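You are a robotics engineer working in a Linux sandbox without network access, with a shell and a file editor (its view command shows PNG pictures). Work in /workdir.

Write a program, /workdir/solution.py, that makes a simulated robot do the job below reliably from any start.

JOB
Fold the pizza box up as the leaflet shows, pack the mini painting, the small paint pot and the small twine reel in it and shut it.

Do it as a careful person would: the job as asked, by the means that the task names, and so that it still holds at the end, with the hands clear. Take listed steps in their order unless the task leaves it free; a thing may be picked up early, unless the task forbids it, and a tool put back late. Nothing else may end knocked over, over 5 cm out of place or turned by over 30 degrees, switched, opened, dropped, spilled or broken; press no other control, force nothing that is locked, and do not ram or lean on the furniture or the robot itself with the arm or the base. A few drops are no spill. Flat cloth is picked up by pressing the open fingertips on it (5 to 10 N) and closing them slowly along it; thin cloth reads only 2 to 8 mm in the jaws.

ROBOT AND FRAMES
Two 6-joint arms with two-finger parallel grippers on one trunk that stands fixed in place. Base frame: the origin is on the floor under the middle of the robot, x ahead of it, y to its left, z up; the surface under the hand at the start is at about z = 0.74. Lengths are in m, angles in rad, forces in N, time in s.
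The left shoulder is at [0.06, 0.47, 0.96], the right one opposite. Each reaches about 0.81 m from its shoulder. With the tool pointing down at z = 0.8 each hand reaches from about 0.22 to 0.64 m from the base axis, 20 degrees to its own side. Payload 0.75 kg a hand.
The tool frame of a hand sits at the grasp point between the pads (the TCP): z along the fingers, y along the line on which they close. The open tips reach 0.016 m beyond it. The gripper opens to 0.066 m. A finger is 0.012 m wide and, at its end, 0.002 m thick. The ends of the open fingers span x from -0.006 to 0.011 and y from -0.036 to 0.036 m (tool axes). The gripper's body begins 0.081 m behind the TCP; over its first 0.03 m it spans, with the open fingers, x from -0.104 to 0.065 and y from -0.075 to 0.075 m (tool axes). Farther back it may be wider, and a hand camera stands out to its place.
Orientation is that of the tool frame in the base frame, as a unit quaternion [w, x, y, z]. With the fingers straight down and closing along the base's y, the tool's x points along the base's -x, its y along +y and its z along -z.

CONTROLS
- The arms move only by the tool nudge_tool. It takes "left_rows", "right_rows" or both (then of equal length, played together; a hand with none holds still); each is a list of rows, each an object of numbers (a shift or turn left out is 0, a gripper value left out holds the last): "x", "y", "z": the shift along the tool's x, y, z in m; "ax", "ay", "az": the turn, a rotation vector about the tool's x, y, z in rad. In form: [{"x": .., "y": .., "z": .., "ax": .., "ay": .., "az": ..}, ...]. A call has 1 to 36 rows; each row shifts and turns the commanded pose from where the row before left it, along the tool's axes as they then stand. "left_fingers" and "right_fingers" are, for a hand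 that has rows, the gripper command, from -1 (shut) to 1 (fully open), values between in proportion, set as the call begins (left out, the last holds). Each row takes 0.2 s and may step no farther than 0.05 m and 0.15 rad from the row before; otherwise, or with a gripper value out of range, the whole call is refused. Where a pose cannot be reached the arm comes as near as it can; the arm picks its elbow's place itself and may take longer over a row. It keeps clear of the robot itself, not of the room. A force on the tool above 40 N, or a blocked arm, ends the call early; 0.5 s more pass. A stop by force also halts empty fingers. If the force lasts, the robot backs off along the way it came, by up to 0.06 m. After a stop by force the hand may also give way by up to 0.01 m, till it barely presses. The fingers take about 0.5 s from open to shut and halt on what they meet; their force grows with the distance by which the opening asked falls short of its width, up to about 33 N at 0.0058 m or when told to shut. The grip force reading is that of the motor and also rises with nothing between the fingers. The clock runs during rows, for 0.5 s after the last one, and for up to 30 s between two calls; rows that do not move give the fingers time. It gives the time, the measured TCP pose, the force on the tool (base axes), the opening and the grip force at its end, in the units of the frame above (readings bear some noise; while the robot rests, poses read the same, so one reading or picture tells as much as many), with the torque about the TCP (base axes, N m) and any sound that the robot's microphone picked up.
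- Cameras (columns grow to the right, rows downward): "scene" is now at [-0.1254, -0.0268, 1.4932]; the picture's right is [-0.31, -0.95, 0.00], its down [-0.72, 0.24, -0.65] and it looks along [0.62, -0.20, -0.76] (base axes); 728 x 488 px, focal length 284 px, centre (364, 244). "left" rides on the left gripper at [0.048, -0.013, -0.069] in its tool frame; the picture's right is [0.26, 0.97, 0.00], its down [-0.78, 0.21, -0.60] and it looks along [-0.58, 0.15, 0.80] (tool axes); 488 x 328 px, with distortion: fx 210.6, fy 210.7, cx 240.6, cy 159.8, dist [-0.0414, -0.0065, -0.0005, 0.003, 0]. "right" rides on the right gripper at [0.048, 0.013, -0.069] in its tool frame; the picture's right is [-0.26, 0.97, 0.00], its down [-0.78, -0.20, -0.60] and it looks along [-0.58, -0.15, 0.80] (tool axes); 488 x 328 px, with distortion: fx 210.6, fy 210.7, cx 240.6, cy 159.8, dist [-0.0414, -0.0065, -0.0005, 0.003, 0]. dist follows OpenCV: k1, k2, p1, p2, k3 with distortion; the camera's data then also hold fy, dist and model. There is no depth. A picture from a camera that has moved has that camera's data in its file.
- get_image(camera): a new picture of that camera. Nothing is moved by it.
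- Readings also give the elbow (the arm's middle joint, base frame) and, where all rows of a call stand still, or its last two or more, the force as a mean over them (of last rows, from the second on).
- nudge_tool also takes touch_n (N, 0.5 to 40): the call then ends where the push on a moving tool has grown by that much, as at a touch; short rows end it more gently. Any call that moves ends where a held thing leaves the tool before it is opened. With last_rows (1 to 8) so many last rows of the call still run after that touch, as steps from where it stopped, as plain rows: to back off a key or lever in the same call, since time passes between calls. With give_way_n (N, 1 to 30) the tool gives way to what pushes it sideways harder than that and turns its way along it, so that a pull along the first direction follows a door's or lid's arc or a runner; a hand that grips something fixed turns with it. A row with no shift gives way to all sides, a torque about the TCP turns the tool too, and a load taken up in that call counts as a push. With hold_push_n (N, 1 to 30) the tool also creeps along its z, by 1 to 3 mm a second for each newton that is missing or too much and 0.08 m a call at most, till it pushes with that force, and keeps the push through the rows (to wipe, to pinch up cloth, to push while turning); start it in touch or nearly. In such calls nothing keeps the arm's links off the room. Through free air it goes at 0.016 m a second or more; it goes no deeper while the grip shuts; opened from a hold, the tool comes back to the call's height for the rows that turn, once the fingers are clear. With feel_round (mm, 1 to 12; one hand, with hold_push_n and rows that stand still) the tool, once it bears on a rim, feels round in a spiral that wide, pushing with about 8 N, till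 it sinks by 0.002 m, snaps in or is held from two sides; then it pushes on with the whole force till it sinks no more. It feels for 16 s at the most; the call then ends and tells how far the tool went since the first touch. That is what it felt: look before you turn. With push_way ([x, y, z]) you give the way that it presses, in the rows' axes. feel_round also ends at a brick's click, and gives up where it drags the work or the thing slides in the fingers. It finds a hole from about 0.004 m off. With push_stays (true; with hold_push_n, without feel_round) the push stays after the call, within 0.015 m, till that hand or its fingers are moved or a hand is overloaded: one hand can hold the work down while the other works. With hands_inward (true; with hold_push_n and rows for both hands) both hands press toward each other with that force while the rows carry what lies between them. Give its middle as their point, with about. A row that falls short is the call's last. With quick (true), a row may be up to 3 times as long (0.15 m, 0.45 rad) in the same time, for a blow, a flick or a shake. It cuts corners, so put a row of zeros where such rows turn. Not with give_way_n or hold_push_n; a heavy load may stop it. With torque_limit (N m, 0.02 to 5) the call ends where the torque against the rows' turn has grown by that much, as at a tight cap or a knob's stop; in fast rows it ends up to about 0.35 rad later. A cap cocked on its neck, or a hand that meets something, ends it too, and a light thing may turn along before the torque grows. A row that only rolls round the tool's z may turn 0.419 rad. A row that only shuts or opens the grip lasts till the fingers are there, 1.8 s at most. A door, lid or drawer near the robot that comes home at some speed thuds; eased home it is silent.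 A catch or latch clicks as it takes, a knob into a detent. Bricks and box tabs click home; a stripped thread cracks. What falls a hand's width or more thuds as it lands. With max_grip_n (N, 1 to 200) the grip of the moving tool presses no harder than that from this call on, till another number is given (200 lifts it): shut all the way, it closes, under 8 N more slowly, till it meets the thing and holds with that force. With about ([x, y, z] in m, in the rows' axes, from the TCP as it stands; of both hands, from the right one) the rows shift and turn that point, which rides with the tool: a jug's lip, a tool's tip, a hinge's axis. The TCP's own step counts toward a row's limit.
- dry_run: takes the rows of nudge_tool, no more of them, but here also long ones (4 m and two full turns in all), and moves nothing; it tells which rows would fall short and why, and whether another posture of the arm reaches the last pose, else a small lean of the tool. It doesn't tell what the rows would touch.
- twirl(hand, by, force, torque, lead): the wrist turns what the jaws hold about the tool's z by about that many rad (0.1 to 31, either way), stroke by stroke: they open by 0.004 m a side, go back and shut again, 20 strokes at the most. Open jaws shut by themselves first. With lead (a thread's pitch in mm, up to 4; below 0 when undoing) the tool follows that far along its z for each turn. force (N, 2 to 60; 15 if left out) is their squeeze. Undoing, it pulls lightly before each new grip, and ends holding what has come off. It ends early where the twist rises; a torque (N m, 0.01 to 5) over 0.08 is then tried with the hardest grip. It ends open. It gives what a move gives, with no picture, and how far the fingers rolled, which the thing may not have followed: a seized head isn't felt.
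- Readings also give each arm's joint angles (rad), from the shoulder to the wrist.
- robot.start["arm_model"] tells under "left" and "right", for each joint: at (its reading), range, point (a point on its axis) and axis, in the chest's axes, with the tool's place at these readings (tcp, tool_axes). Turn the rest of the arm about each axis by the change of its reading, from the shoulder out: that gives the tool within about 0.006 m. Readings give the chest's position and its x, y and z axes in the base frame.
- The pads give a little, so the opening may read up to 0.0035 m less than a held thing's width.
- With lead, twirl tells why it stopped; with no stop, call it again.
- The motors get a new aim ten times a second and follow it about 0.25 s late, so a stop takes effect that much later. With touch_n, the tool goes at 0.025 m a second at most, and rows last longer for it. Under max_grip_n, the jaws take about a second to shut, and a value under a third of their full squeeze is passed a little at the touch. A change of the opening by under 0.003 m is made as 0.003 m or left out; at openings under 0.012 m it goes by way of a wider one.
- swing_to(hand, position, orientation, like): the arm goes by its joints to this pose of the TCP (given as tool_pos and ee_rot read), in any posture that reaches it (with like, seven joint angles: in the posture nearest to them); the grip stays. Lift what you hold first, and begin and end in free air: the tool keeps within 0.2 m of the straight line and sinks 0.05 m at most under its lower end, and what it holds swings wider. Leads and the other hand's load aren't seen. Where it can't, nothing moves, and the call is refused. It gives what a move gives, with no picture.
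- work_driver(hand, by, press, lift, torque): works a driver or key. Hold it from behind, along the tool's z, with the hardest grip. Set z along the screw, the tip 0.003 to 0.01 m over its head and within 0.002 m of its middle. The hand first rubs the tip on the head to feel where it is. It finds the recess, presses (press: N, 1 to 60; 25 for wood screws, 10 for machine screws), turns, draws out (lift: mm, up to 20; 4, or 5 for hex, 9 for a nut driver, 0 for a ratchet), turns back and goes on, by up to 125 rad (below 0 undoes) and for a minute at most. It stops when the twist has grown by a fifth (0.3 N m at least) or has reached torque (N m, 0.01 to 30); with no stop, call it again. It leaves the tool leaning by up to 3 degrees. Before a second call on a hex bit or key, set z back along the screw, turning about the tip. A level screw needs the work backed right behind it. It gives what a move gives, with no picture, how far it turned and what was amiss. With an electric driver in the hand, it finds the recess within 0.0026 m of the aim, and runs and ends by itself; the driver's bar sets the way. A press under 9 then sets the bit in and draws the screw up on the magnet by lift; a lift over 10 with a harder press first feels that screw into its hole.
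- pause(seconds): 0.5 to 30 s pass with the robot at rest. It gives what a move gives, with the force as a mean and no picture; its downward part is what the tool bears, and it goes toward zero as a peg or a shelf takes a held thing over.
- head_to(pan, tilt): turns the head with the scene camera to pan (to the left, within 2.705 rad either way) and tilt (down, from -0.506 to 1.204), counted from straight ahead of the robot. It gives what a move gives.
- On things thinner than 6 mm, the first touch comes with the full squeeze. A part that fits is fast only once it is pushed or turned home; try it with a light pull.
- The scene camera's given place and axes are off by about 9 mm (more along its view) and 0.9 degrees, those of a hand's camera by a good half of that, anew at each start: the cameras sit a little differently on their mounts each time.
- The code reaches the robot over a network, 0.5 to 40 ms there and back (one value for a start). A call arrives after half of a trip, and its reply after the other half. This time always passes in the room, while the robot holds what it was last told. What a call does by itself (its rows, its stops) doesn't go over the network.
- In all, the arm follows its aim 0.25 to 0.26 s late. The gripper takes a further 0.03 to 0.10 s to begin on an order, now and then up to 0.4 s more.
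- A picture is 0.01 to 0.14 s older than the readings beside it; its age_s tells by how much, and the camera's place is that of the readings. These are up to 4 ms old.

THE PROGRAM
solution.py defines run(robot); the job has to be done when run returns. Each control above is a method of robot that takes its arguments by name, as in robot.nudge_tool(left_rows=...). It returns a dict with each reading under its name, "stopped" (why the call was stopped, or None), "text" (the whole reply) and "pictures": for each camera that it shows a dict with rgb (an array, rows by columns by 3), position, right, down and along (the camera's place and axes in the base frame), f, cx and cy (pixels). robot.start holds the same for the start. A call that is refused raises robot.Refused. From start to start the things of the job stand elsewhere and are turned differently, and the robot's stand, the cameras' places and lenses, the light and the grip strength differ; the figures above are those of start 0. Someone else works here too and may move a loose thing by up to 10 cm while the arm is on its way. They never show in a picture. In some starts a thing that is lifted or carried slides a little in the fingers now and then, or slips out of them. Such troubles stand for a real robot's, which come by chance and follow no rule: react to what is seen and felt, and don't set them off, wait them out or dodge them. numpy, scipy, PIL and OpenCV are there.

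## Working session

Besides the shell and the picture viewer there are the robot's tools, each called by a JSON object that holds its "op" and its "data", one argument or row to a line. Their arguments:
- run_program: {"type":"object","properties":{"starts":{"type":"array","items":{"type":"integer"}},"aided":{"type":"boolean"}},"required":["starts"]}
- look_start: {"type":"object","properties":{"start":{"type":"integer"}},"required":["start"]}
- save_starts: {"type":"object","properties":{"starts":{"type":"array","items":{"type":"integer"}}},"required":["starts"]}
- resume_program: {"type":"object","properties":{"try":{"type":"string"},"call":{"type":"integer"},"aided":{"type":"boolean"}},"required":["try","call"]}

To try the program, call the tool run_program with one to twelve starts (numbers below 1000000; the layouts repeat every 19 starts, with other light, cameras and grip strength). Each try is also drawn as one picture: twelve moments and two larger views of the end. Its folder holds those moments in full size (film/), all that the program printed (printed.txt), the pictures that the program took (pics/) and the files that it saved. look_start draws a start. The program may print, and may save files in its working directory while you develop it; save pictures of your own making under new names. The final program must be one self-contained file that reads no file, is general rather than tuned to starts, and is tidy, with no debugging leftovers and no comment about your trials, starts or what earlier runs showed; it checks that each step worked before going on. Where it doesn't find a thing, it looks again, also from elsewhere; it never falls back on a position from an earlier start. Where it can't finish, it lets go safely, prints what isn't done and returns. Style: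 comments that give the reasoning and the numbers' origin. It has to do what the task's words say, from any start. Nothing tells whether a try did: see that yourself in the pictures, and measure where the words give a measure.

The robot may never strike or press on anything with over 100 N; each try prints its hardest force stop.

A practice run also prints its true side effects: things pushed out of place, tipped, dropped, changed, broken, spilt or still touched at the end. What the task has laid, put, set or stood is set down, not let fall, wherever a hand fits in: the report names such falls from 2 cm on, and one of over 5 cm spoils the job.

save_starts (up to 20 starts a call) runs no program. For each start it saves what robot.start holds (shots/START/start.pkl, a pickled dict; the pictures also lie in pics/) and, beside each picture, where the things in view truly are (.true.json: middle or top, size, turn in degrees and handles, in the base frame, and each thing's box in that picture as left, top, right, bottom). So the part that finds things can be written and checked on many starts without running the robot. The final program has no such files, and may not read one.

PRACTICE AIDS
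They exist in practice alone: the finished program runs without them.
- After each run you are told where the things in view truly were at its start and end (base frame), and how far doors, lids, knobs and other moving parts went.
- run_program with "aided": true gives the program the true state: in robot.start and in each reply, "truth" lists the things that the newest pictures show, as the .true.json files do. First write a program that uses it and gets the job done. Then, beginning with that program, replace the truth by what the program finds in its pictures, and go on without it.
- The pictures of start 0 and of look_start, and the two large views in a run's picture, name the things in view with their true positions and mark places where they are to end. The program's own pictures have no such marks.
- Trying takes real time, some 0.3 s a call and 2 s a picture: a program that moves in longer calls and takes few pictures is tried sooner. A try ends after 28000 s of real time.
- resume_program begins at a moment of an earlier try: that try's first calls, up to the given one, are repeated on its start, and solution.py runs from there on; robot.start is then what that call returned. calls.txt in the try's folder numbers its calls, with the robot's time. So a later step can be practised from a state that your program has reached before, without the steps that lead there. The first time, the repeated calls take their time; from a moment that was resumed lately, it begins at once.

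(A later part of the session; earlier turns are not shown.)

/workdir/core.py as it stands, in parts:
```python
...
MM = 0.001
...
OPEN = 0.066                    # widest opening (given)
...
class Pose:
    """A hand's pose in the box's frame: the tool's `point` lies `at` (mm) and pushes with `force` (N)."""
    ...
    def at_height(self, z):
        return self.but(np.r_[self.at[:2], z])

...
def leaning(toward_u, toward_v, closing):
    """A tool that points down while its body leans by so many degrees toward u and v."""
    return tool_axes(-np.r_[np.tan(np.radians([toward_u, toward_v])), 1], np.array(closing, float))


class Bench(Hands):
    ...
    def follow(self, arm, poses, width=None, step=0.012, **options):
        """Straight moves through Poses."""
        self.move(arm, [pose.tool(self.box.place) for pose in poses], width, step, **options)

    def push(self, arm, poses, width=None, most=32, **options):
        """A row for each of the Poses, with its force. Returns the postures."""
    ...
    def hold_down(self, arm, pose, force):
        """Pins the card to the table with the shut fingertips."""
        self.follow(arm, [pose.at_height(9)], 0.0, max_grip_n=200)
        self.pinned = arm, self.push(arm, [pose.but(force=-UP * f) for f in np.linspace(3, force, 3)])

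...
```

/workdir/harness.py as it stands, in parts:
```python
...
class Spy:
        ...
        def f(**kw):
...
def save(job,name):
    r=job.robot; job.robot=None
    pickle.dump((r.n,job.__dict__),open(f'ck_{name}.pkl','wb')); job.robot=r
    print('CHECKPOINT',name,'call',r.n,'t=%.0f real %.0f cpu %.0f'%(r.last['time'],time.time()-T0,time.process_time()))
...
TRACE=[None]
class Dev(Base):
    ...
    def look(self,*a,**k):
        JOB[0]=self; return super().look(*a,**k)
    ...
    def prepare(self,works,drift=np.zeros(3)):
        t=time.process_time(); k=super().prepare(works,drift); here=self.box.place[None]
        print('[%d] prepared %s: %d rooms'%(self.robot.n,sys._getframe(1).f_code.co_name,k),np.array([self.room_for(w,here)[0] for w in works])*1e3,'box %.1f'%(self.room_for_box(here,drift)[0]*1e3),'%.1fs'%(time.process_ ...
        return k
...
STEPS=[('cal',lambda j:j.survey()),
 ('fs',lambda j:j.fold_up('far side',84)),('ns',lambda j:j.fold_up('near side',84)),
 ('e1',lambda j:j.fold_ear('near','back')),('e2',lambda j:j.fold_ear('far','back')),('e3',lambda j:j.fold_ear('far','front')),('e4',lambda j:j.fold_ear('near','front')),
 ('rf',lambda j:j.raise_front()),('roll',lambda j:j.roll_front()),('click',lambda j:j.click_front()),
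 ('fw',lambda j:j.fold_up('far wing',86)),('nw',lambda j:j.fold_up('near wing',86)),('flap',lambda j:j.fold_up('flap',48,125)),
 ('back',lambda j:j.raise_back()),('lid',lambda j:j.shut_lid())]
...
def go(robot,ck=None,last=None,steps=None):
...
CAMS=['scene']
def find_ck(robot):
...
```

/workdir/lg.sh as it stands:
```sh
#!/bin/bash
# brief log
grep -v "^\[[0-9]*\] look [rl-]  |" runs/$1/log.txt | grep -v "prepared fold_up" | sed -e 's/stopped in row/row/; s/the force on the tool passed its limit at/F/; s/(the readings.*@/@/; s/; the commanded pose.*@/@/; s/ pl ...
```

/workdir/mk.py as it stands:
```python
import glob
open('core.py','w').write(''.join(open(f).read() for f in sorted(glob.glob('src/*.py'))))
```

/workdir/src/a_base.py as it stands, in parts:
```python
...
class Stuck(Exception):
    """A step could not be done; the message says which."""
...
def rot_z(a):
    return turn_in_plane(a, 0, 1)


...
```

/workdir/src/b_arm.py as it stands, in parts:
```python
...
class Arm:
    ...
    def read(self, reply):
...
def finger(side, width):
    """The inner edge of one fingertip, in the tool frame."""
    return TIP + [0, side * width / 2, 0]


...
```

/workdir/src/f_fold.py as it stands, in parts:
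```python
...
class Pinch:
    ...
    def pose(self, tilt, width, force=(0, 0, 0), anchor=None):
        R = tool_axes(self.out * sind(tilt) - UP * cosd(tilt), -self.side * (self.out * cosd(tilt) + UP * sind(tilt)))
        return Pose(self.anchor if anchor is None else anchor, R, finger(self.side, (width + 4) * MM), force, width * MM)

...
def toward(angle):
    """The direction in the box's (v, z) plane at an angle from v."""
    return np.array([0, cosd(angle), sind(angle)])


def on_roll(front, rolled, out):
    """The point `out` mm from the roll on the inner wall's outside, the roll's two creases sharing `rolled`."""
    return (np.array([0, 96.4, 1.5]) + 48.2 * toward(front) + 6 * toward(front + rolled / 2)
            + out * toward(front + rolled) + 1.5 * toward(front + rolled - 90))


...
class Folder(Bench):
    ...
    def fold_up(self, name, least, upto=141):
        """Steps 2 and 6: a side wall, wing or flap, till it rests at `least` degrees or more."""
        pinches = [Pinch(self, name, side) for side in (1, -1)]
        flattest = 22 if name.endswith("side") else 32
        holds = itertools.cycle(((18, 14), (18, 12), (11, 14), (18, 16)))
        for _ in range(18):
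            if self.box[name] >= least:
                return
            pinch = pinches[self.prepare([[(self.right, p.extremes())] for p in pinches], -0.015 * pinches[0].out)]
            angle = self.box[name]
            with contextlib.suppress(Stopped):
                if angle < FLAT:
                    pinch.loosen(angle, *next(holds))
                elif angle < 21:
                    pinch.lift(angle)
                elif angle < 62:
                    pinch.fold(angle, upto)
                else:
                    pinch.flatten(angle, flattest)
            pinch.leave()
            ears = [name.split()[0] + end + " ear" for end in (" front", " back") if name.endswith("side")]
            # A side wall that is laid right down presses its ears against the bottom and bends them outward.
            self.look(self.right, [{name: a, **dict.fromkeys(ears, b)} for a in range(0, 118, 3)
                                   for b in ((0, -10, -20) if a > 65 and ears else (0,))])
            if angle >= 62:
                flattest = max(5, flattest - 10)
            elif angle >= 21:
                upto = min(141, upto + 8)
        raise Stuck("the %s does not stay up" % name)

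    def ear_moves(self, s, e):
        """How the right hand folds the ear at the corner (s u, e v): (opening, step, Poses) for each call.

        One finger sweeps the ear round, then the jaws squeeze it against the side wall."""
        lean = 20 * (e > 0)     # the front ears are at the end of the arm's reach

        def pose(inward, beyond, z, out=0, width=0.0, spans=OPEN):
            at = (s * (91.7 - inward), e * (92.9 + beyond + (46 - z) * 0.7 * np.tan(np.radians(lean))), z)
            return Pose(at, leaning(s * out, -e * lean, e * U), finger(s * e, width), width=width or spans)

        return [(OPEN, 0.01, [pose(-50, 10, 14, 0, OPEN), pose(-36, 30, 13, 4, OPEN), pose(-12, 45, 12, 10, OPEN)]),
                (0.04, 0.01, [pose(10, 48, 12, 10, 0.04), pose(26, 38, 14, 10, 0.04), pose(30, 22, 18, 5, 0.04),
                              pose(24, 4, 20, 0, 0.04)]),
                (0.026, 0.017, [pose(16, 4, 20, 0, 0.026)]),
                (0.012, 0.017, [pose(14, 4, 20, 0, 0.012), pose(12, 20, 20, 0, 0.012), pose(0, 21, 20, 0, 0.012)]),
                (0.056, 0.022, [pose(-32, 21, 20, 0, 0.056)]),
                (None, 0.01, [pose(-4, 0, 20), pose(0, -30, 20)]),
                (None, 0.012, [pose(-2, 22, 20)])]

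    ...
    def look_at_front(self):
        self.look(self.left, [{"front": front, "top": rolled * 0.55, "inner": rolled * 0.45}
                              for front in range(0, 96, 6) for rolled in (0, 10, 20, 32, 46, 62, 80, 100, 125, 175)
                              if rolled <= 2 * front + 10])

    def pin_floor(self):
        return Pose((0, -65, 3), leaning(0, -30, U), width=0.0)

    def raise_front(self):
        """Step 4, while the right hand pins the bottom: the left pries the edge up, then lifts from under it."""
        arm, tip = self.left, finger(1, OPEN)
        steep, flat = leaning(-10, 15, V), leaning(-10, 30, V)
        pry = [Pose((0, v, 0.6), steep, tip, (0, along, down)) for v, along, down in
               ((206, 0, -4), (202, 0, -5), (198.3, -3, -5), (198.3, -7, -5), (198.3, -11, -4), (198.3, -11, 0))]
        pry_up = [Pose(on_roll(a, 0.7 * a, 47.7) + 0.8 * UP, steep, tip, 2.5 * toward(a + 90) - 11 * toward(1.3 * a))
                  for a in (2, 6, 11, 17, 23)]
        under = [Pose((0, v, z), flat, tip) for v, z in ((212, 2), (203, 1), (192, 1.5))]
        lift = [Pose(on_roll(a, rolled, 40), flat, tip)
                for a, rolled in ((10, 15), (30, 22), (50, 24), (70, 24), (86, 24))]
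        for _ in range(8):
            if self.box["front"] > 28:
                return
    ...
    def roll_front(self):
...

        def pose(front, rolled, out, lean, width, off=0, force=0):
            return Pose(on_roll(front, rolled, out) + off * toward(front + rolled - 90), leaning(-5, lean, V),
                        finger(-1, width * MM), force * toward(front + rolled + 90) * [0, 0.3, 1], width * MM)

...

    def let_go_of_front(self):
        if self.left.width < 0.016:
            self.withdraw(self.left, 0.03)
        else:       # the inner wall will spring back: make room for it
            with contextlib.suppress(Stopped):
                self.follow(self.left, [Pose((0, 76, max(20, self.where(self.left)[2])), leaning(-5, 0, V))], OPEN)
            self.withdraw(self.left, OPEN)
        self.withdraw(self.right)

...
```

View /workdir/runs/079_start3/sheet.png

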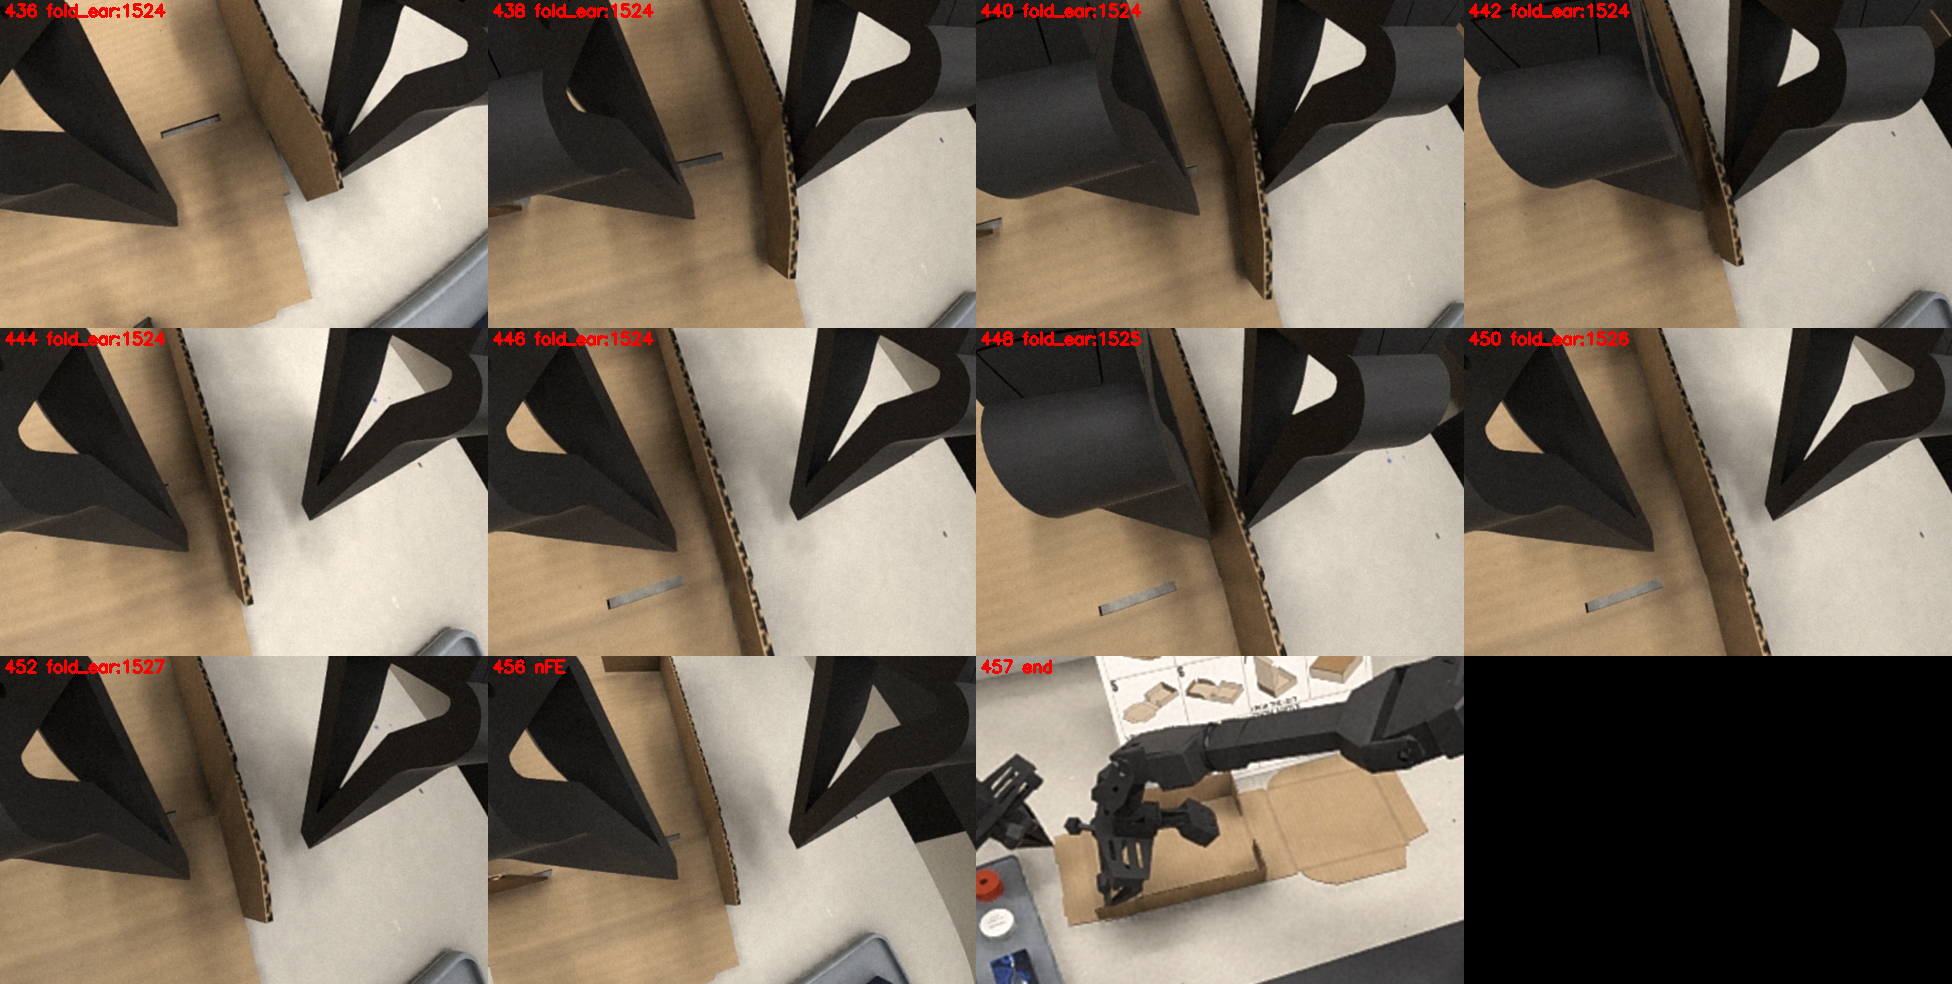

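```bash
cd /workdir && python3 - <<'E'
s=open('src/f_fold.py').read()
a=s.index('        def pose(inward, beyond, z, out=0'); b=s.index('                (0.026, 0.017, [pose(16')
s=s[:a]+'''        def pose(inward, beyond, z, out=0, width=0.0, yaw=0.0):
            at = (s * (91.7 - inward), e * (92.9 + beyond + (46 - z) * 0.7 * np.tan(np.radians(lean))), z)
            closing = rot_z(np.radians(s * e * yaw * (lean + 4))) @ U * e
            return Pose(at, leaning(s * out, -e * lean, closing), finger(s * e, width), width=width or OPEN)

        # Pushed near its top, the ear tips the side wall over and digs its lower corner into the card.
        # So the finger leans outward and turns with the ear, to touch it with its tip alone.
        return [(OPEN, 0.01, [pose(-50, 10, 14, 0, OPEN), pose(-36, 30, 13, 4, OPEN, 0.5), pose(-12, 45, 12, 10, OPEN, 1)]),
                (0.04, 0.01, [pose(10, 48, 12, 10, 0.04, 1), pose(26, 38, 14, 10, 0.04, 0.7), pose(30, 22, 18, 5, 0.04, 0.2),
                              pose(24, 4, 20, 0, 0.04)]),
'''+s[b:]
s=s.replace('''((206, 0, -4), (202, 0, -5), (198.3, -3, -5), (198.3, -7, -5), (198.3, -11, -4), (198.3, -11, 0))]''',
 '''((206, 0, -6), (202, 0, -9), (198.3, -3, -9), (198.3, -7, -9), (198.3, -11, -8), (198.3, -11, -4),
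                (198.3, -11, 0))]''')
a=s.index('        def pose(front, rolled, out, lean, width, off=0'); b=s.index('    def let_go_of_front')
s=s[:a]+'''        def leading(front, rolled, lean, width, off=0):
            return Pose(on_roll(front, rolled, 42) + off * toward(front + rolled - 90), leaning(-5, lean, V),
                        finger(-1, width * MM), width=width * MM)

        def closing(z, lean, width, down):
            return Pose((0, 99.5, z), leaning(-5, lean, V), finger(1, max(width, 9) * MM), (0, -2, -down), width * MM)

        # The outer finger keeps the front wall upright. The inner one stays on the inner wall's face
        # till that is 55 degrees down, or its edge would jam on the pad; then it takes the edge itself,
        # for the tabs drag on the bottom and need the leverage.
        over = [closing(*step) for step in ((39, 10, 49, 4), (34, 4, 46, 6), (27, 0, 42, 7), (20, 0, 37, 6), (14, 0, 32, 5),
                                            (7, 0, 30, 3), (6, 0, 23, 2), (6, 0, 16, 2), (6, 0, 0, 2))]
        for _ in range(5):
            front, rolled = self.box["front"], self.box["top"] + self.box["inner"]
            if front > 80 and rolled > 160:
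                return
            if rolled < 55:
                start = leading(front, rolled + 5, 40, 56, off=15)
                up = [leading(a, max(b, rolled), lean, 56) for a, b, lean in
                      ((55, 22, 40), (72, 28, 35), (86, 35, 30), (86, 60, 22), (87, 80, 16)) if a > front]
            else:       # bent before, the inner wall no longer drags the front wall up
                up = [leading(a, rolled, np.clip(195 - a - rolled, 10, 48), 50) for a in np.linspace(front, 88, 4)]
                start = leading(front, rolled, np.clip(195 - front - rolled, 10, 48), 62, off=15)
            self.prepare([[(self.right, [self.pin_floor()]),
                           (arm, [start.at_height(start.at[2] + 30), start, over[0], over[2], over[-1]])]])
            with contextlib.suppress(Stopped):
                self.hold_down(self.right, self.pin_floor(), 20)
                self.follow(arm, [start], start.width)
                self.follow(arm, up, (up or over)[0].width, 0.008)
                for each in over:
                    self.push(arm, [each] * (2 if each.width else 4), each.width, max_grip_n=200)
            self.let_go_of_front()
            self.look_at_front()
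        raise Stuck("the inner wall does not stay rolled over")

'''+s[b:]
s=s.replace('''flattest = 22 if name.endswith("side") else 32
        holds = itertools.cycle(((18, 14), (18, 12), (11, 14), (18, 16)))
        for _ in range(18):''','''flattest = 24 if name.endswith("side") else 32
        holds = itertools.cycle(((18, 14), (18, 16), (11, 14), (18, 12), (18, 18)))
        for _ in range(24):''')
open('src/f_fold.py','w').write(s)
s=open('harness.py').read()
s=s.replace("'far side',84","'far side',80").replace("'near side',84","'near side',79")
s+='''
def limited(n,f):
    def g(j):
        k=[0]; look=j.look
        def l(arm=None,guesses=()):
            look(arm,guesses); k[0]+=bool(guesses)
            if k[0]>=n: raise Stuck('enough')
        j.look=l
        try: f(j)
        finally: del j.look
    return g
def on(arm,*names,cam='scene'):
    CAMS[:]=[cam]
    TRACE[0]=lambda a,c: arm in(a.name,'both') and any(n in c for n in names) and not any(n in c for n in('prepare','approach','travel','leave','withdraw','hold_down'))
S=dict(STEPS)
'''
s=s.replace("        try: f(j)\n        finally: del j.look","        try: f(j)\n        finally: del j.look")
s=s.replace("pickle.dump((r.n,job.__dict__)","pickle.dump((r.n,{k:v for k,v in job.__dict__.items() if k!='look'})")
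open('harness.py','w').write(s)
E
python3 mk.py
cat > solution.py <<'E'
import sys; sys.path.insert(0,'/workdir')
from harness import *
def run(robot):
    ck=find_ck(robot).split('ck_')[1]
    if ck=='rf': on('left','roll_front','click_front'); steps=[('roll',limited(3,S['roll'])),('click',S['click'])]
    if ck=='e3': on('right','fold_ear'); steps=[('e4',limited(1,S['e4']))]
    go(robot,steps=[(ck,None)]+steps)
E
```

```text
(no output)
```

{"op": "resume_program", "data": {
  "try": "076_start13",
  "call": 520,
  "aided": true
}}

```text
start 13: the program ran to its end; ended at 896 s after 130 calls; force stops 0; side effects: none; picture: runs/081_start13/film.png
truly, at the start (base frame, m): pizza box middle [0.385, -0.135, 0.741], turned 176.0 degrees; mini painting middle [0.361, 0.185, 0.752], turned 99.0 degrees; pizza box inside top [0.385, -0.137, 0.743], turned 176.0 degrees; small paint pot middle [0.45, 0.2, 0.754], turned 99.0 degrees; small twine reel middle [0.527, 0.213, 0.754], turned 99.0 degrees; pizza box right side middle [0.27, -0.127, 0.741], turned to 0.0 degrees (shut 90.0, open 0.0); pizza box front wall middle [0.393, -0.014, 0.741], turned to -0.0 degrees (shut 90.0, open 0.0); pizza box right front ear middle [0.278, -0.005, 0.741], turned to -0.0 degrees (shut 90.0, open 0.0); pizza box right back ear middle [0.262, -0.247, 0.741], turned to 0.0 degrees (shut 90.0, open 0.0); pizza box back wall middle [0.377, -0.255, 0.741], turned to -0.0 degrees (shut 90.0, open 0.0); kit tray middle [0.44, 0.198, 0.745], turned 99.0 degrees; pizza box wall top middle [0.395, 0.013, 0.741], turned to -0.0 degrees (shut 90.0, open 0.0); pizza box left side middle [0.501, -0.143, 0.741], turned to 0.0 degrees (shut 90.0, open 0.0);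 pizza box inner wall middle [0.397, 0.04, 0.741], turned to 0.0 degrees (shut 90.0, open 0.0); pizza box left front ear middle [0.509, -0.02, 0.741], turned to -0.0 degrees (shut 90.0, open 0.0); pizza box left back ear middle [0.493, -0.262, 0.741], turned to 0.0 degrees (shut 90.0, open 0.0)
truly, at the end (base frame, m): pizza box middle [0.332, -0.128, 0.741], turned 175.0 degrees; mini painting middle [0.361, 0.185, 0.752], turned 99.0 degrees; pizza box inside top [0.332, -0.13, 0.743], turned 175.0 degrees; small paint pot middle [0.45, 0.2, 0.754], turned 99.0 degrees; pizza box inner wall middle [0.341, -0.014, 0.803], turned to 71.3 degrees (shut 90.0, open 0.0); pizza box front wall middle [0.341, -0.017, 0.76], turned to 51.5 degrees (shut 90.0, open 0.0); pizza box left back ear middle [0.39, -0.225, 0.767], turned to 93.0 degrees (shut 90.0, open 0.0); pizza box right back ear middle [0.259, -0.215, 0.766], turned to 91.6 degrees (shut 90.0, open 0.0); pizza box left front ear middle [0.403, -0.04, 0.767], turned to 88.9 degrees (shut 90.0, open 0.0); pizza box right front ear middle [0.277, -0.03, 0.766], turned to 89.0 degrees (shut 90.0, open 0.0); pizza box back wall middle [0.322, -0.249, 0.742], turned to 0.3 degrees (shut 90.0, open 0.0); pizza box left side middle [0.424, -0.136, 0.766], turned to 86.4 degrees (shut 90.0, open 0.0); pizza box right side middle [0.24, -0.121, 0.766], turned to 88.5 degrees (shut 90.0, open 0.0); pizza box lid middle [0.312, -0.364, 0.742], turned to -0.4 degrees (shut 90.0, open 0.0); pizza box left lid wing middle [0.417, -0.376, 0.742], turned to 0.1 degrees (shut 90.0, open 0.0); pizza box right lid wing middle [0.206, -0.358, 0.742], turned to 0.2 degrees (shut 90.0, open 0.0)
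truly, parts that move: pizza box right side turns from 90 (shut) to 0 (open) degrees: 0 at the start, 0 to 89.9 on the way, 88.5 at the end; pizza box front wall turns from 90 (shut) to 0 (open) degrees: -0 at the start, -0 to 91.4 on the way, 51.5 at the end; pizza box right front ear turns from 90 (shut) to 0 (open) degrees: -0 at the start, -0 to 104.5 on the way, 89 at the end; pizza box right back ear turns from 90 (shut) to 0 (open) degrees: 0 at the start, 0 to 91.7 on the way, 91.6 at the end; pizza box back wall turns from 90 (shut) to 0 (open) degrees: -0 at the start, -0.3 to 0.4 on the way, 0.3 at the end; pizza box wall top turns from 90 (shut) to 0 (open) degrees: -0 at the start, -14.4 to 94.8 on the way, 7.5 at the end; pizza box left side turns from 90 (shut) to 0 (open) degrees: 0 at the start, 0 to 89.8 on the way, 86.4 at the end; pizza box inner wall turns from 90 (shut) to 0 (open) degrees: 0 at the start, 0 to 122 on the way, 71.3 at the end
FAILED in roll Stuck('enough') 
[650] end fS=86 nS=88 fFE=89 nFE=89 fBE=93 nBE=92 F=52 T=8 I=71 [ 332. -128.   -5.]
```

{"op": "resume_program", "data": {
  "try": "076_start3",
  "call": 413,
  "aided": true
}}

```text
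start 3: the program ran to its end; ended at 653 s after 44 calls; force stops 0; side effects: none; picture: runs/082_start3/film.png
truly, at the start (base frame, m): pizza box middle [0.418, -0.153, 0.741], turned -171.0 degrees; mini painting middle [0.332, 0.159, 0.752], turned 97.0 degrees; pizza box inside top [0.418, -0.154, 0.743], turned -171.0 degrees; small paint pot middle [0.421, 0.169, 0.754], turned 97.0 degrees; small twine reel middle [0.499, 0.178, 0.754], turned 97.0 degrees; pizza box right front ear middle [0.285, -0.05, 0.741], turned to -0.0 degrees (shut 90.0, open 0.0); pizza box right side middle [0.304, -0.171, 0.741], turned to 0.0 degrees (shut 90.0, open 0.0); pizza box front wall middle [0.399, -0.033, 0.741], turned to -0.0 degrees (shut 90.0, open 0.0); pizza box wall top middle [0.395, -0.006, 0.741], turned to -0.0 degrees (shut 90.0, open 0.0); pizza box inner wall middle [0.391, 0.02, 0.741], turned to 0.0 degrees (shut 90.0, open 0.0); pizza box left front ear middle [0.513, -0.014, 0.741], turned to -0.0 degrees (shut 90.0, open 0.0); pizza box left side middle [0.532, -0.135, 0.741], turned to 0.0 degrees (shut 90.0, open 0.0); pizza box right back ear middle [0.322, -0.289, 0.741], turned to 0.0 degrees (shut 90.0, open 0.0); pizza box back wall middle [0.437, -0.272, 0.741], turned to -0.0 degrees (shut 90.0, open 0.0); pizza box left back ear middle [0.551, -0.254, 0.741], turned to 0.0 degrees (shut 90.0, open 0.0); kit tray middle [0.411, 0.168, 0.745], turned 97.0 degrees
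truly, at the end (base frame, m): pizza box middle [0.454, -0.146, 0.742], turned -176.0 degrees; mini painting middle [0.332, 0.159, 0.752], turned 97.0 degrees; pizza box inside top [0.454, -0.147, 0.743], turned -176.0 degrees; small paint pot middle [0.421, 0.169, 0.754], turned 97.0 degrees; small twine reel middle [0.499, 0.178, 0.754], turned 97.0 degrees; pizza box right front ear middle [0.36, -0.03, 0.766], turned to 14.9 degrees (shut 90.0, open 0.0); pizza box inner wall middle [0.442, 0.029, 0.741], turned to 0.1 degrees (shut 90.0, open 0.0); pizza box wall top middle [0.444, 0.002, 0.742], turned to -0.1 degrees (shut 90.0, open 0.0); pizza box front wall middle [0.446, -0.025, 0.742], turned to 0.0 degrees (shut 90.0, open 0.0); pizza box right side middle [0.36, -0.152, 0.766], turned to 84.8 degrees (shut 90.0, open 0.0); pizza box left front ear middle [0.511, -0.048, 0.767], turned to 88.3 degrees (shut 90.0, open 0.0); kit tray middle [0.411, 0.168, 0.745], turned 97.0 degrees; pizza box right back ear middle [0.393, -0.242, 0.768], turned to 92.4 degrees (shut 90.0, open 0.0); pizza box left side middle [0.547, -0.14, 0.766], turned to 86.5 degrees (shut 90.0, open 0.0); pizza box back wall middle [0.462, -0.266, 0.742], turned to -0.1 degrees (shut 90.0, open 0.0); pizza box left back ear middle [0.526, -0.234, 0.767], turned to 90.4 degrees (shut 90.0, open 0.0)
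truly, parts that move: pizza box right front ear turns from 90 (shut) to 0 (open) degrees: -0 at the start, -13.5 to 35.4 on the way, 14.9 at the end; pizza box right side turns from 90 (shut) to 0 (open) degrees: 0 at the start, 0 to 92.1 on the way, 84.8 at the end; pizza box front wall turns from 90 (shut) to 0 (open) degrees: -0 at the start, -1.1 to 0.1 on the way, 0 at the end; pizza box wall top turns from 90 (shut) to 0 (open) degrees: -0 at the start, -0.2 to 0.4 on the way, -0.1 at the end; pizza box inner wall turns from 90 (shut) to 0 (open) degrees: 0 at the start, 0 to 0.6 on the way, 0.1 at the end; pizza box left front ear turns from 90 (shut) to 0 (open) degrees: -0 at the start, -0 to 88.4 on the way, 88.3 at the end; pizza box left side turns from 90 (shut) to 0 (open) degrees: 0 at the start, 0 to 89.2 on the way, 86.5 at the end; pizza box right back ear turns from 90 (shut) to 0 (open) degrees: 0 at the start, 0 to 92.5 on the way, 92.4 at the end
FAILED in e4 Stuck('enough') 
[457] end fS=86 nS=85 fFE=88 nFE=15 fBE=90 nBE=92 [ 454. -146.    4.]
```

```bash
cd /workdir; for d in $(ls runs | tail -2); do echo $d;  ./lg.sh $d 170; done
```

```text
081_start13
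from 076_start13/ck_rf
[520] shift clamp [91.6 0. 28. ] from [ 424. -147. -6.] to [ 328. -124. -4.]
[538] look l I=1 | at [ 328. -123. -4.] share 0.88
[539] prepared roll_front: 0 rooms [10.1] box 33.6
 [542] roll_front:1611 l [ 2. 221. 23.] [ -1. 178. 58.] miss [-1. 0. -0.] w56 F [-4. 5. 4.] g0 | box [-1. -2. -0.] z0
 [544] roll_front:1612 l [ 2. 111. 51.] [ 1. 57. 66.] miss [1. 2. 1.] w56 F [-4. 9. 4.] g0 | nS=81 fFE=112 nFE=103 F=91 T=55 I=14 box [-1. -2. -0.] z0
 [546] roll_front:1614 l [ 2. 99. 44.] [ 1. 51. 52.] miss [2. 0. 5.] w49 F [-4. 12. 7.] g0 | nS=86 fFE=108 nFE=104 T=69 I=20 box [-1. -2. -0.] z0
 [548] roll_front:1614 l [ 2. 97. 42.] [ 1. 53. 45.] miss [ 1. -1. 8.] w45 F [-5. 14. 13.] g0 | fFE=106 T=62 I=39 box [-1. -2. -0.] z0
 [550] roll_front:1614 l [-3. 99. 25.] [-3. 56. 25.] miss [-3. -1. -2.] w42 F [-6. 11. 4.] g0 | nS=89 fFE=94 nFE=93 T=74 I=54 box [-1. -2. -0.] z0
 [552] roll_front:1614 l [-3. 99. 15.] [-3. 63. 15.] miss [-3. -0. -5.] w35 F [ 2. -2. 4.] g3 | fFE=91 nFE=91 T=86 I=58 box [-1. -3. -0.] z0
 [554] roll_front:1614 l [-3. 98. 11.] [-3. 68. 11.] miss [-3. -0. -3.] w30 F [ 2. -3. 5.] g3 | T=92 box [-1. -3. -0.] z0
 [556] roll_front:1614 l [-3. 98. 11.] [-3. 67. 11.] miss [-3. -2. 4.] w31 F [0. 3. 9.] g4 | box [-1. -3. -0.] z0
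 [558] roll_front:1614 l [-2. 98. 10.] [-2. 74. 10.] miss [-2. -2. 4.] w24 F [ 7. -9. -2.] g7 | fFE=90 T=95 I=64 box [-0. -3. -0.] z0
 [560] roll_front:1614 l [-2. 98. 10.] [-2. 78. 11.] miss [-2. -3. 4.] w19 F [ 4. -5. 2.] g20 | T=84 I=80 box [-0. -3. -0.] z0
 [562] roll_front:1614 l [-1. 97. 10.] [-1. 89. 10.] miss [-2. -2. 4.] w8 F [ 4. -4. 4.] g28 | T=71 I=109 box [-0. -3. -0.] z0
[567] look l nS=85(-4) F=48(-3) T=54(+4) I=56(-4) | at [ 330. -124. -4.] share 0.95
[575] prepared roll_front: 0 rooms [11.3] box 35.8
 [578] roll_front:1611 l [ 0. 146. 36.] [-3. 95. 72.] miss [-3. 1. -1.] w62 F [ 1. -1. 3.] g0 | box [-3. -2. 0.] z0
 [580] roll_front:1612 l [ 2. 106. 31.] [ 1. 56. 40.] miss [ 1. 3. -1.] w51 F [-6. 11. 2.] g1 | F=78 box [-3. -2. 0.] z0
 [582] roll_front:1614 l [ 0. 105. 33.] [-0. 56. 41.] miss [ 0. 4. -6.] w50 F [ 7. -7. -2.] g7 | F=80 T=48 I=63 box [-3. -2. 0.] z1
 [584] STOPPED row 2 (left hand): the held thing left the tool@ roll_front:1614
 [586] roll_front:1614 l [ -1. 107. 27.] [-1. 51. 31.] miss [-1. 3. -7.] w56 F [ 3. -2. -6.] g1 | F=76 T=34 I=66 box [-1. -3. -1.] z0
 [588] roll_front:1614 l [ 1. 103. 29.] [ 0. 58. 29.] miss [1. 2. 2.] w44 F [-6. 14. 9.] g16 | F=82 T=18 I=88 box [ 0. -3. -1.] z0
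 [590] roll_front:1614 l [ 1. 102. 29.] [ 1. 60. 29.] miss [ 1. -0. 9.] w42 F [ 1. -0. 13.] g31 | T=-0 I=105 box [ 1. -3. -1.] z0
 [592] roll_front:1614 l [ 1. 102. 29.] [ 1. 60. 29.] miss [ 1. -2. 15.] w42 F [ 3. -4. 2.] g32 | box [ 1. -3. -1.] z0
 [594] roll_front:1614 l [ 1. 101. 15.] [ 1. 63. 16.] miss [ 1. -2. 9.] w37 F [-1. 5. 10.] g31 | T=7 I=116 box [ 1. -3. -1.] z0
 [596] roll_front:1614 l [ 1. 101. 15.] [ 1. 63. 16.] miss [ 1. -6. 10.] w37 F [ 7. -10. -9.] g31 | box [ 1. -3. -1.] z0
 [598] roll_front:1614 l [ 1. 101. 15.] [ 1. 63. 16.] miss [ 1. -9. 9.] w37 F [ 1. -2. -6.] g30 | box [ 1. -3. -1.] z0
 [600] roll_front:1614 l [ 0. 102. 15.] [ 0. 64. 16.] miss [ -0. -11. 10.] w37 F [ 11. -17. -4.] g30 | box [ 0. -2. -1.] z0
 [602] let_go_of_front:1624 l [ 3. 107. 29.] [ 4. 41. 30.] miss [ 3. -2. 10.] w66 F [-9. 14. 0.] g0 | fS=86 F=78 T=19 I=68 box [ 0. -2. -1.] z0
[607] look l F=46(-5) T=46(+25)!! I=45(-22)!! | at [ 333. -124. -5.] share 0.96
[611] look r F=46(-5) T=45(+25)!! I=45(-23)!! | at [ 333. -124. -5.] share 0.94
[616] look l F=47(-5) T=44(+24)!! I=46(-22)!! | at [ 333. -124. -5.] share 0.92
[617] prepared roll_front: 0 rooms [10.7] box 39.0
 [620] roll_front:1611 l [ 4. 152. 36.] [ 0. 110. 82.] miss [ 0. 0. -1.] w62 F [-5. 3. 3.] g0 | box [-2. -2. -0.] z0
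 [622] roll_front:1612 l [ 3. 104. 41.] [ 3. 56. 54.] miss [ 2. 4. -2.] w50 F [-6. 8. 1.] g0 | F=83 T=30 I=69 box [-2. -2. -0.] z0
 [624] STOPPED row 2 (left hand): the held thing left the tool@ roll_front:1614
 [626] roll_front:1614 l [ 2. 99. 42.] [ 2. 51. 51.] miss [ 2. -0. 3.] w50 F [ 2. 1. -8.] g4 | F=87 T=16 I=60 box [-1. -4. -0.] z0
 [628] roll_front:1614 l [ 2. 99. 41.] [ 2. 52. 45.] miss [ 2. -1. 7.] w47 F [-3. 8. 8.] g8 | T=11 I=74 box [-1. -5. -0.] z0
 [630] roll_front:1614 l [ 3. 96. 41.] [ 2. 52. 41.] miss [ 2. -4. 14.] w44 F [-7. 14. 7.] g18 | T=-8 I=93 box [-1. -5. -0.] z0
 [632] roll_front:1614 l [ 3. 96. 40.] [ 2. 52. 41.] miss [ 2. -6. 21.] w44 F [-1. 3. 18.] g31 | T=-14 I=99 box [-1. -5. -0.] z0
 [634] roll_front:1614 l [ 3. 96. 40.] [ 2. 52. 42.] miss [ 2. -9. 27.] w44 F [-3. 7. 6.] g31 | box [-1. -5. -0.] z0
 [636] roll_front:1614 l [ 3. 100. 17.] [ 2. 62. 17.] miss [ 2. -4. 10.] w38 F [-3. 6. 8.] g26 | F=83 T=2 I=120 box [-1. -5. -0.] z0
 [638] roll_front:1614 l [ 2. 99. 16.] [ 2. 62. 17.] miss [ 2. -7. 11.] w37 F [ 3. -3. -9.] g32 | box [-1. -5. -0.] z0
 [640] roll_front:1614 l [ 1. 100. 16.] [ 2. 63. 18.] miss [ 1. -9. 11.] w37 F [ 5. -6. -6.] g31 | box [-1. -4. -0.] z0
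 [642] roll_front:1614 l [ 1. 101. 16.] [ 1. 64. 17.] miss [ 1. -12. 11.] w37 F [ 11. -17. -3.] g31 | box [-1. -4. -0.] z0
 [644] let_go_of_front:1624 l [ 4. 106. 30.] [ 5. 40. 31.] miss [ 4. -3. 11.] w66 F [-7. 14. -1.] g0 | fS=86 F=77 T=6 I=72 box [-1. -4. -0.] z0
[649] look l F=46(-6) T=38(+31)!! I=45(-26)!! | at [ 335. -126. -5.] share 0.94
FAILED in roll Stuck('enough') 
[650] end fS=86 nS=88 fFE=89 nFE=89 fBE=93 nBE=92 F=52 T=8 I=71 [ 332. -128. -5.]
082_start3
from 076_start3/ck_e3
[413] shift clamp [91.6 0. 28. ] from [ 349. -181. -17.] to [ 440. -148. 0.]
[424] look - fS=82(-5) | at [ 440. -149. 0.] share 0.97
[432] prepared fold_ear: 0 rooms [12.4 5.9] box 9.4
 [435] fold_ear:1527 r [-43. 119. 13.] [-103. 146. 13.] miss [ 1. -0. 1.] w66 F [-3. -6. 4.] g0 | nFE=-5 box [7. 3. 1.] z1
 [437] fold_ear:1527 r [-44. 121. 24.] [-85. 120. 24.] miss [-17. 17. 4.] w40 F [ 2. 13. -2.] g1 | nS=92 nFE=35 box [12. 2. 3.] z1
 [439] fold_ear:1527 r [-59. 117. 24.] [-86. 117. 25.] miss [-10. 13. 4.] w27 F [ 4. 13. -4.] g0 | nFE=22 box [13. 2. 3.] z1
 [441] fold_ear:1527 r [-79. 119. 18.] [-91. 119. 18.] miss [ 1. -2. -2.] w12 F [ 6. 7. -5.] g0 | nS=86 nFE=15 box [15. 3. 4.] z1
 [443] fold_ear:1527 r [-68. 119. 18.] [-124. 119. 18.] miss [-1. -1. -2.] w56 F [ 6. 8. -5.] g0 | box [15. 3. 4.] z1
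 [445] fold_ear:1527 r [-63. 68. 18.] [-119. 68. 19.] miss [ 1. -2. -2.] w56 F [ 5. 5. -4.] g0 | box [15. 3. 4.] z1
 [447] fold_ear:1528 r [-83. 66. 18.] [-97. 66. 18.] miss [ 2. -3. -2.] w14 F [ 2. 3. -4.] g0 | box [15. 3. 4.] z1
 [449] fold_ear:1529 r [-63. 67. 19.] [-119. 67. 19.] miss [ 1. -3. -1.] w56 F [ 3. 3. -4.] g0 | box [15. 3. 4.] z1
 [451] fold_ear:1530 r [-66. 120. 20.] [-122. 120. 20.] miss [-1. -1. 0.] w56 F [-4. -5. 3.] g0 | box [15. 3. 4.] z1
[456] look r nS=85 nFE=15 | at [ 448. -149. 3.] share 0.97
FAILED in e4 Stuck('enough') 
[457] end fS=86 nS=85 fFE=88 nFE=15 fBE=90 nBE=92 [ 454. -146. 4.]
```

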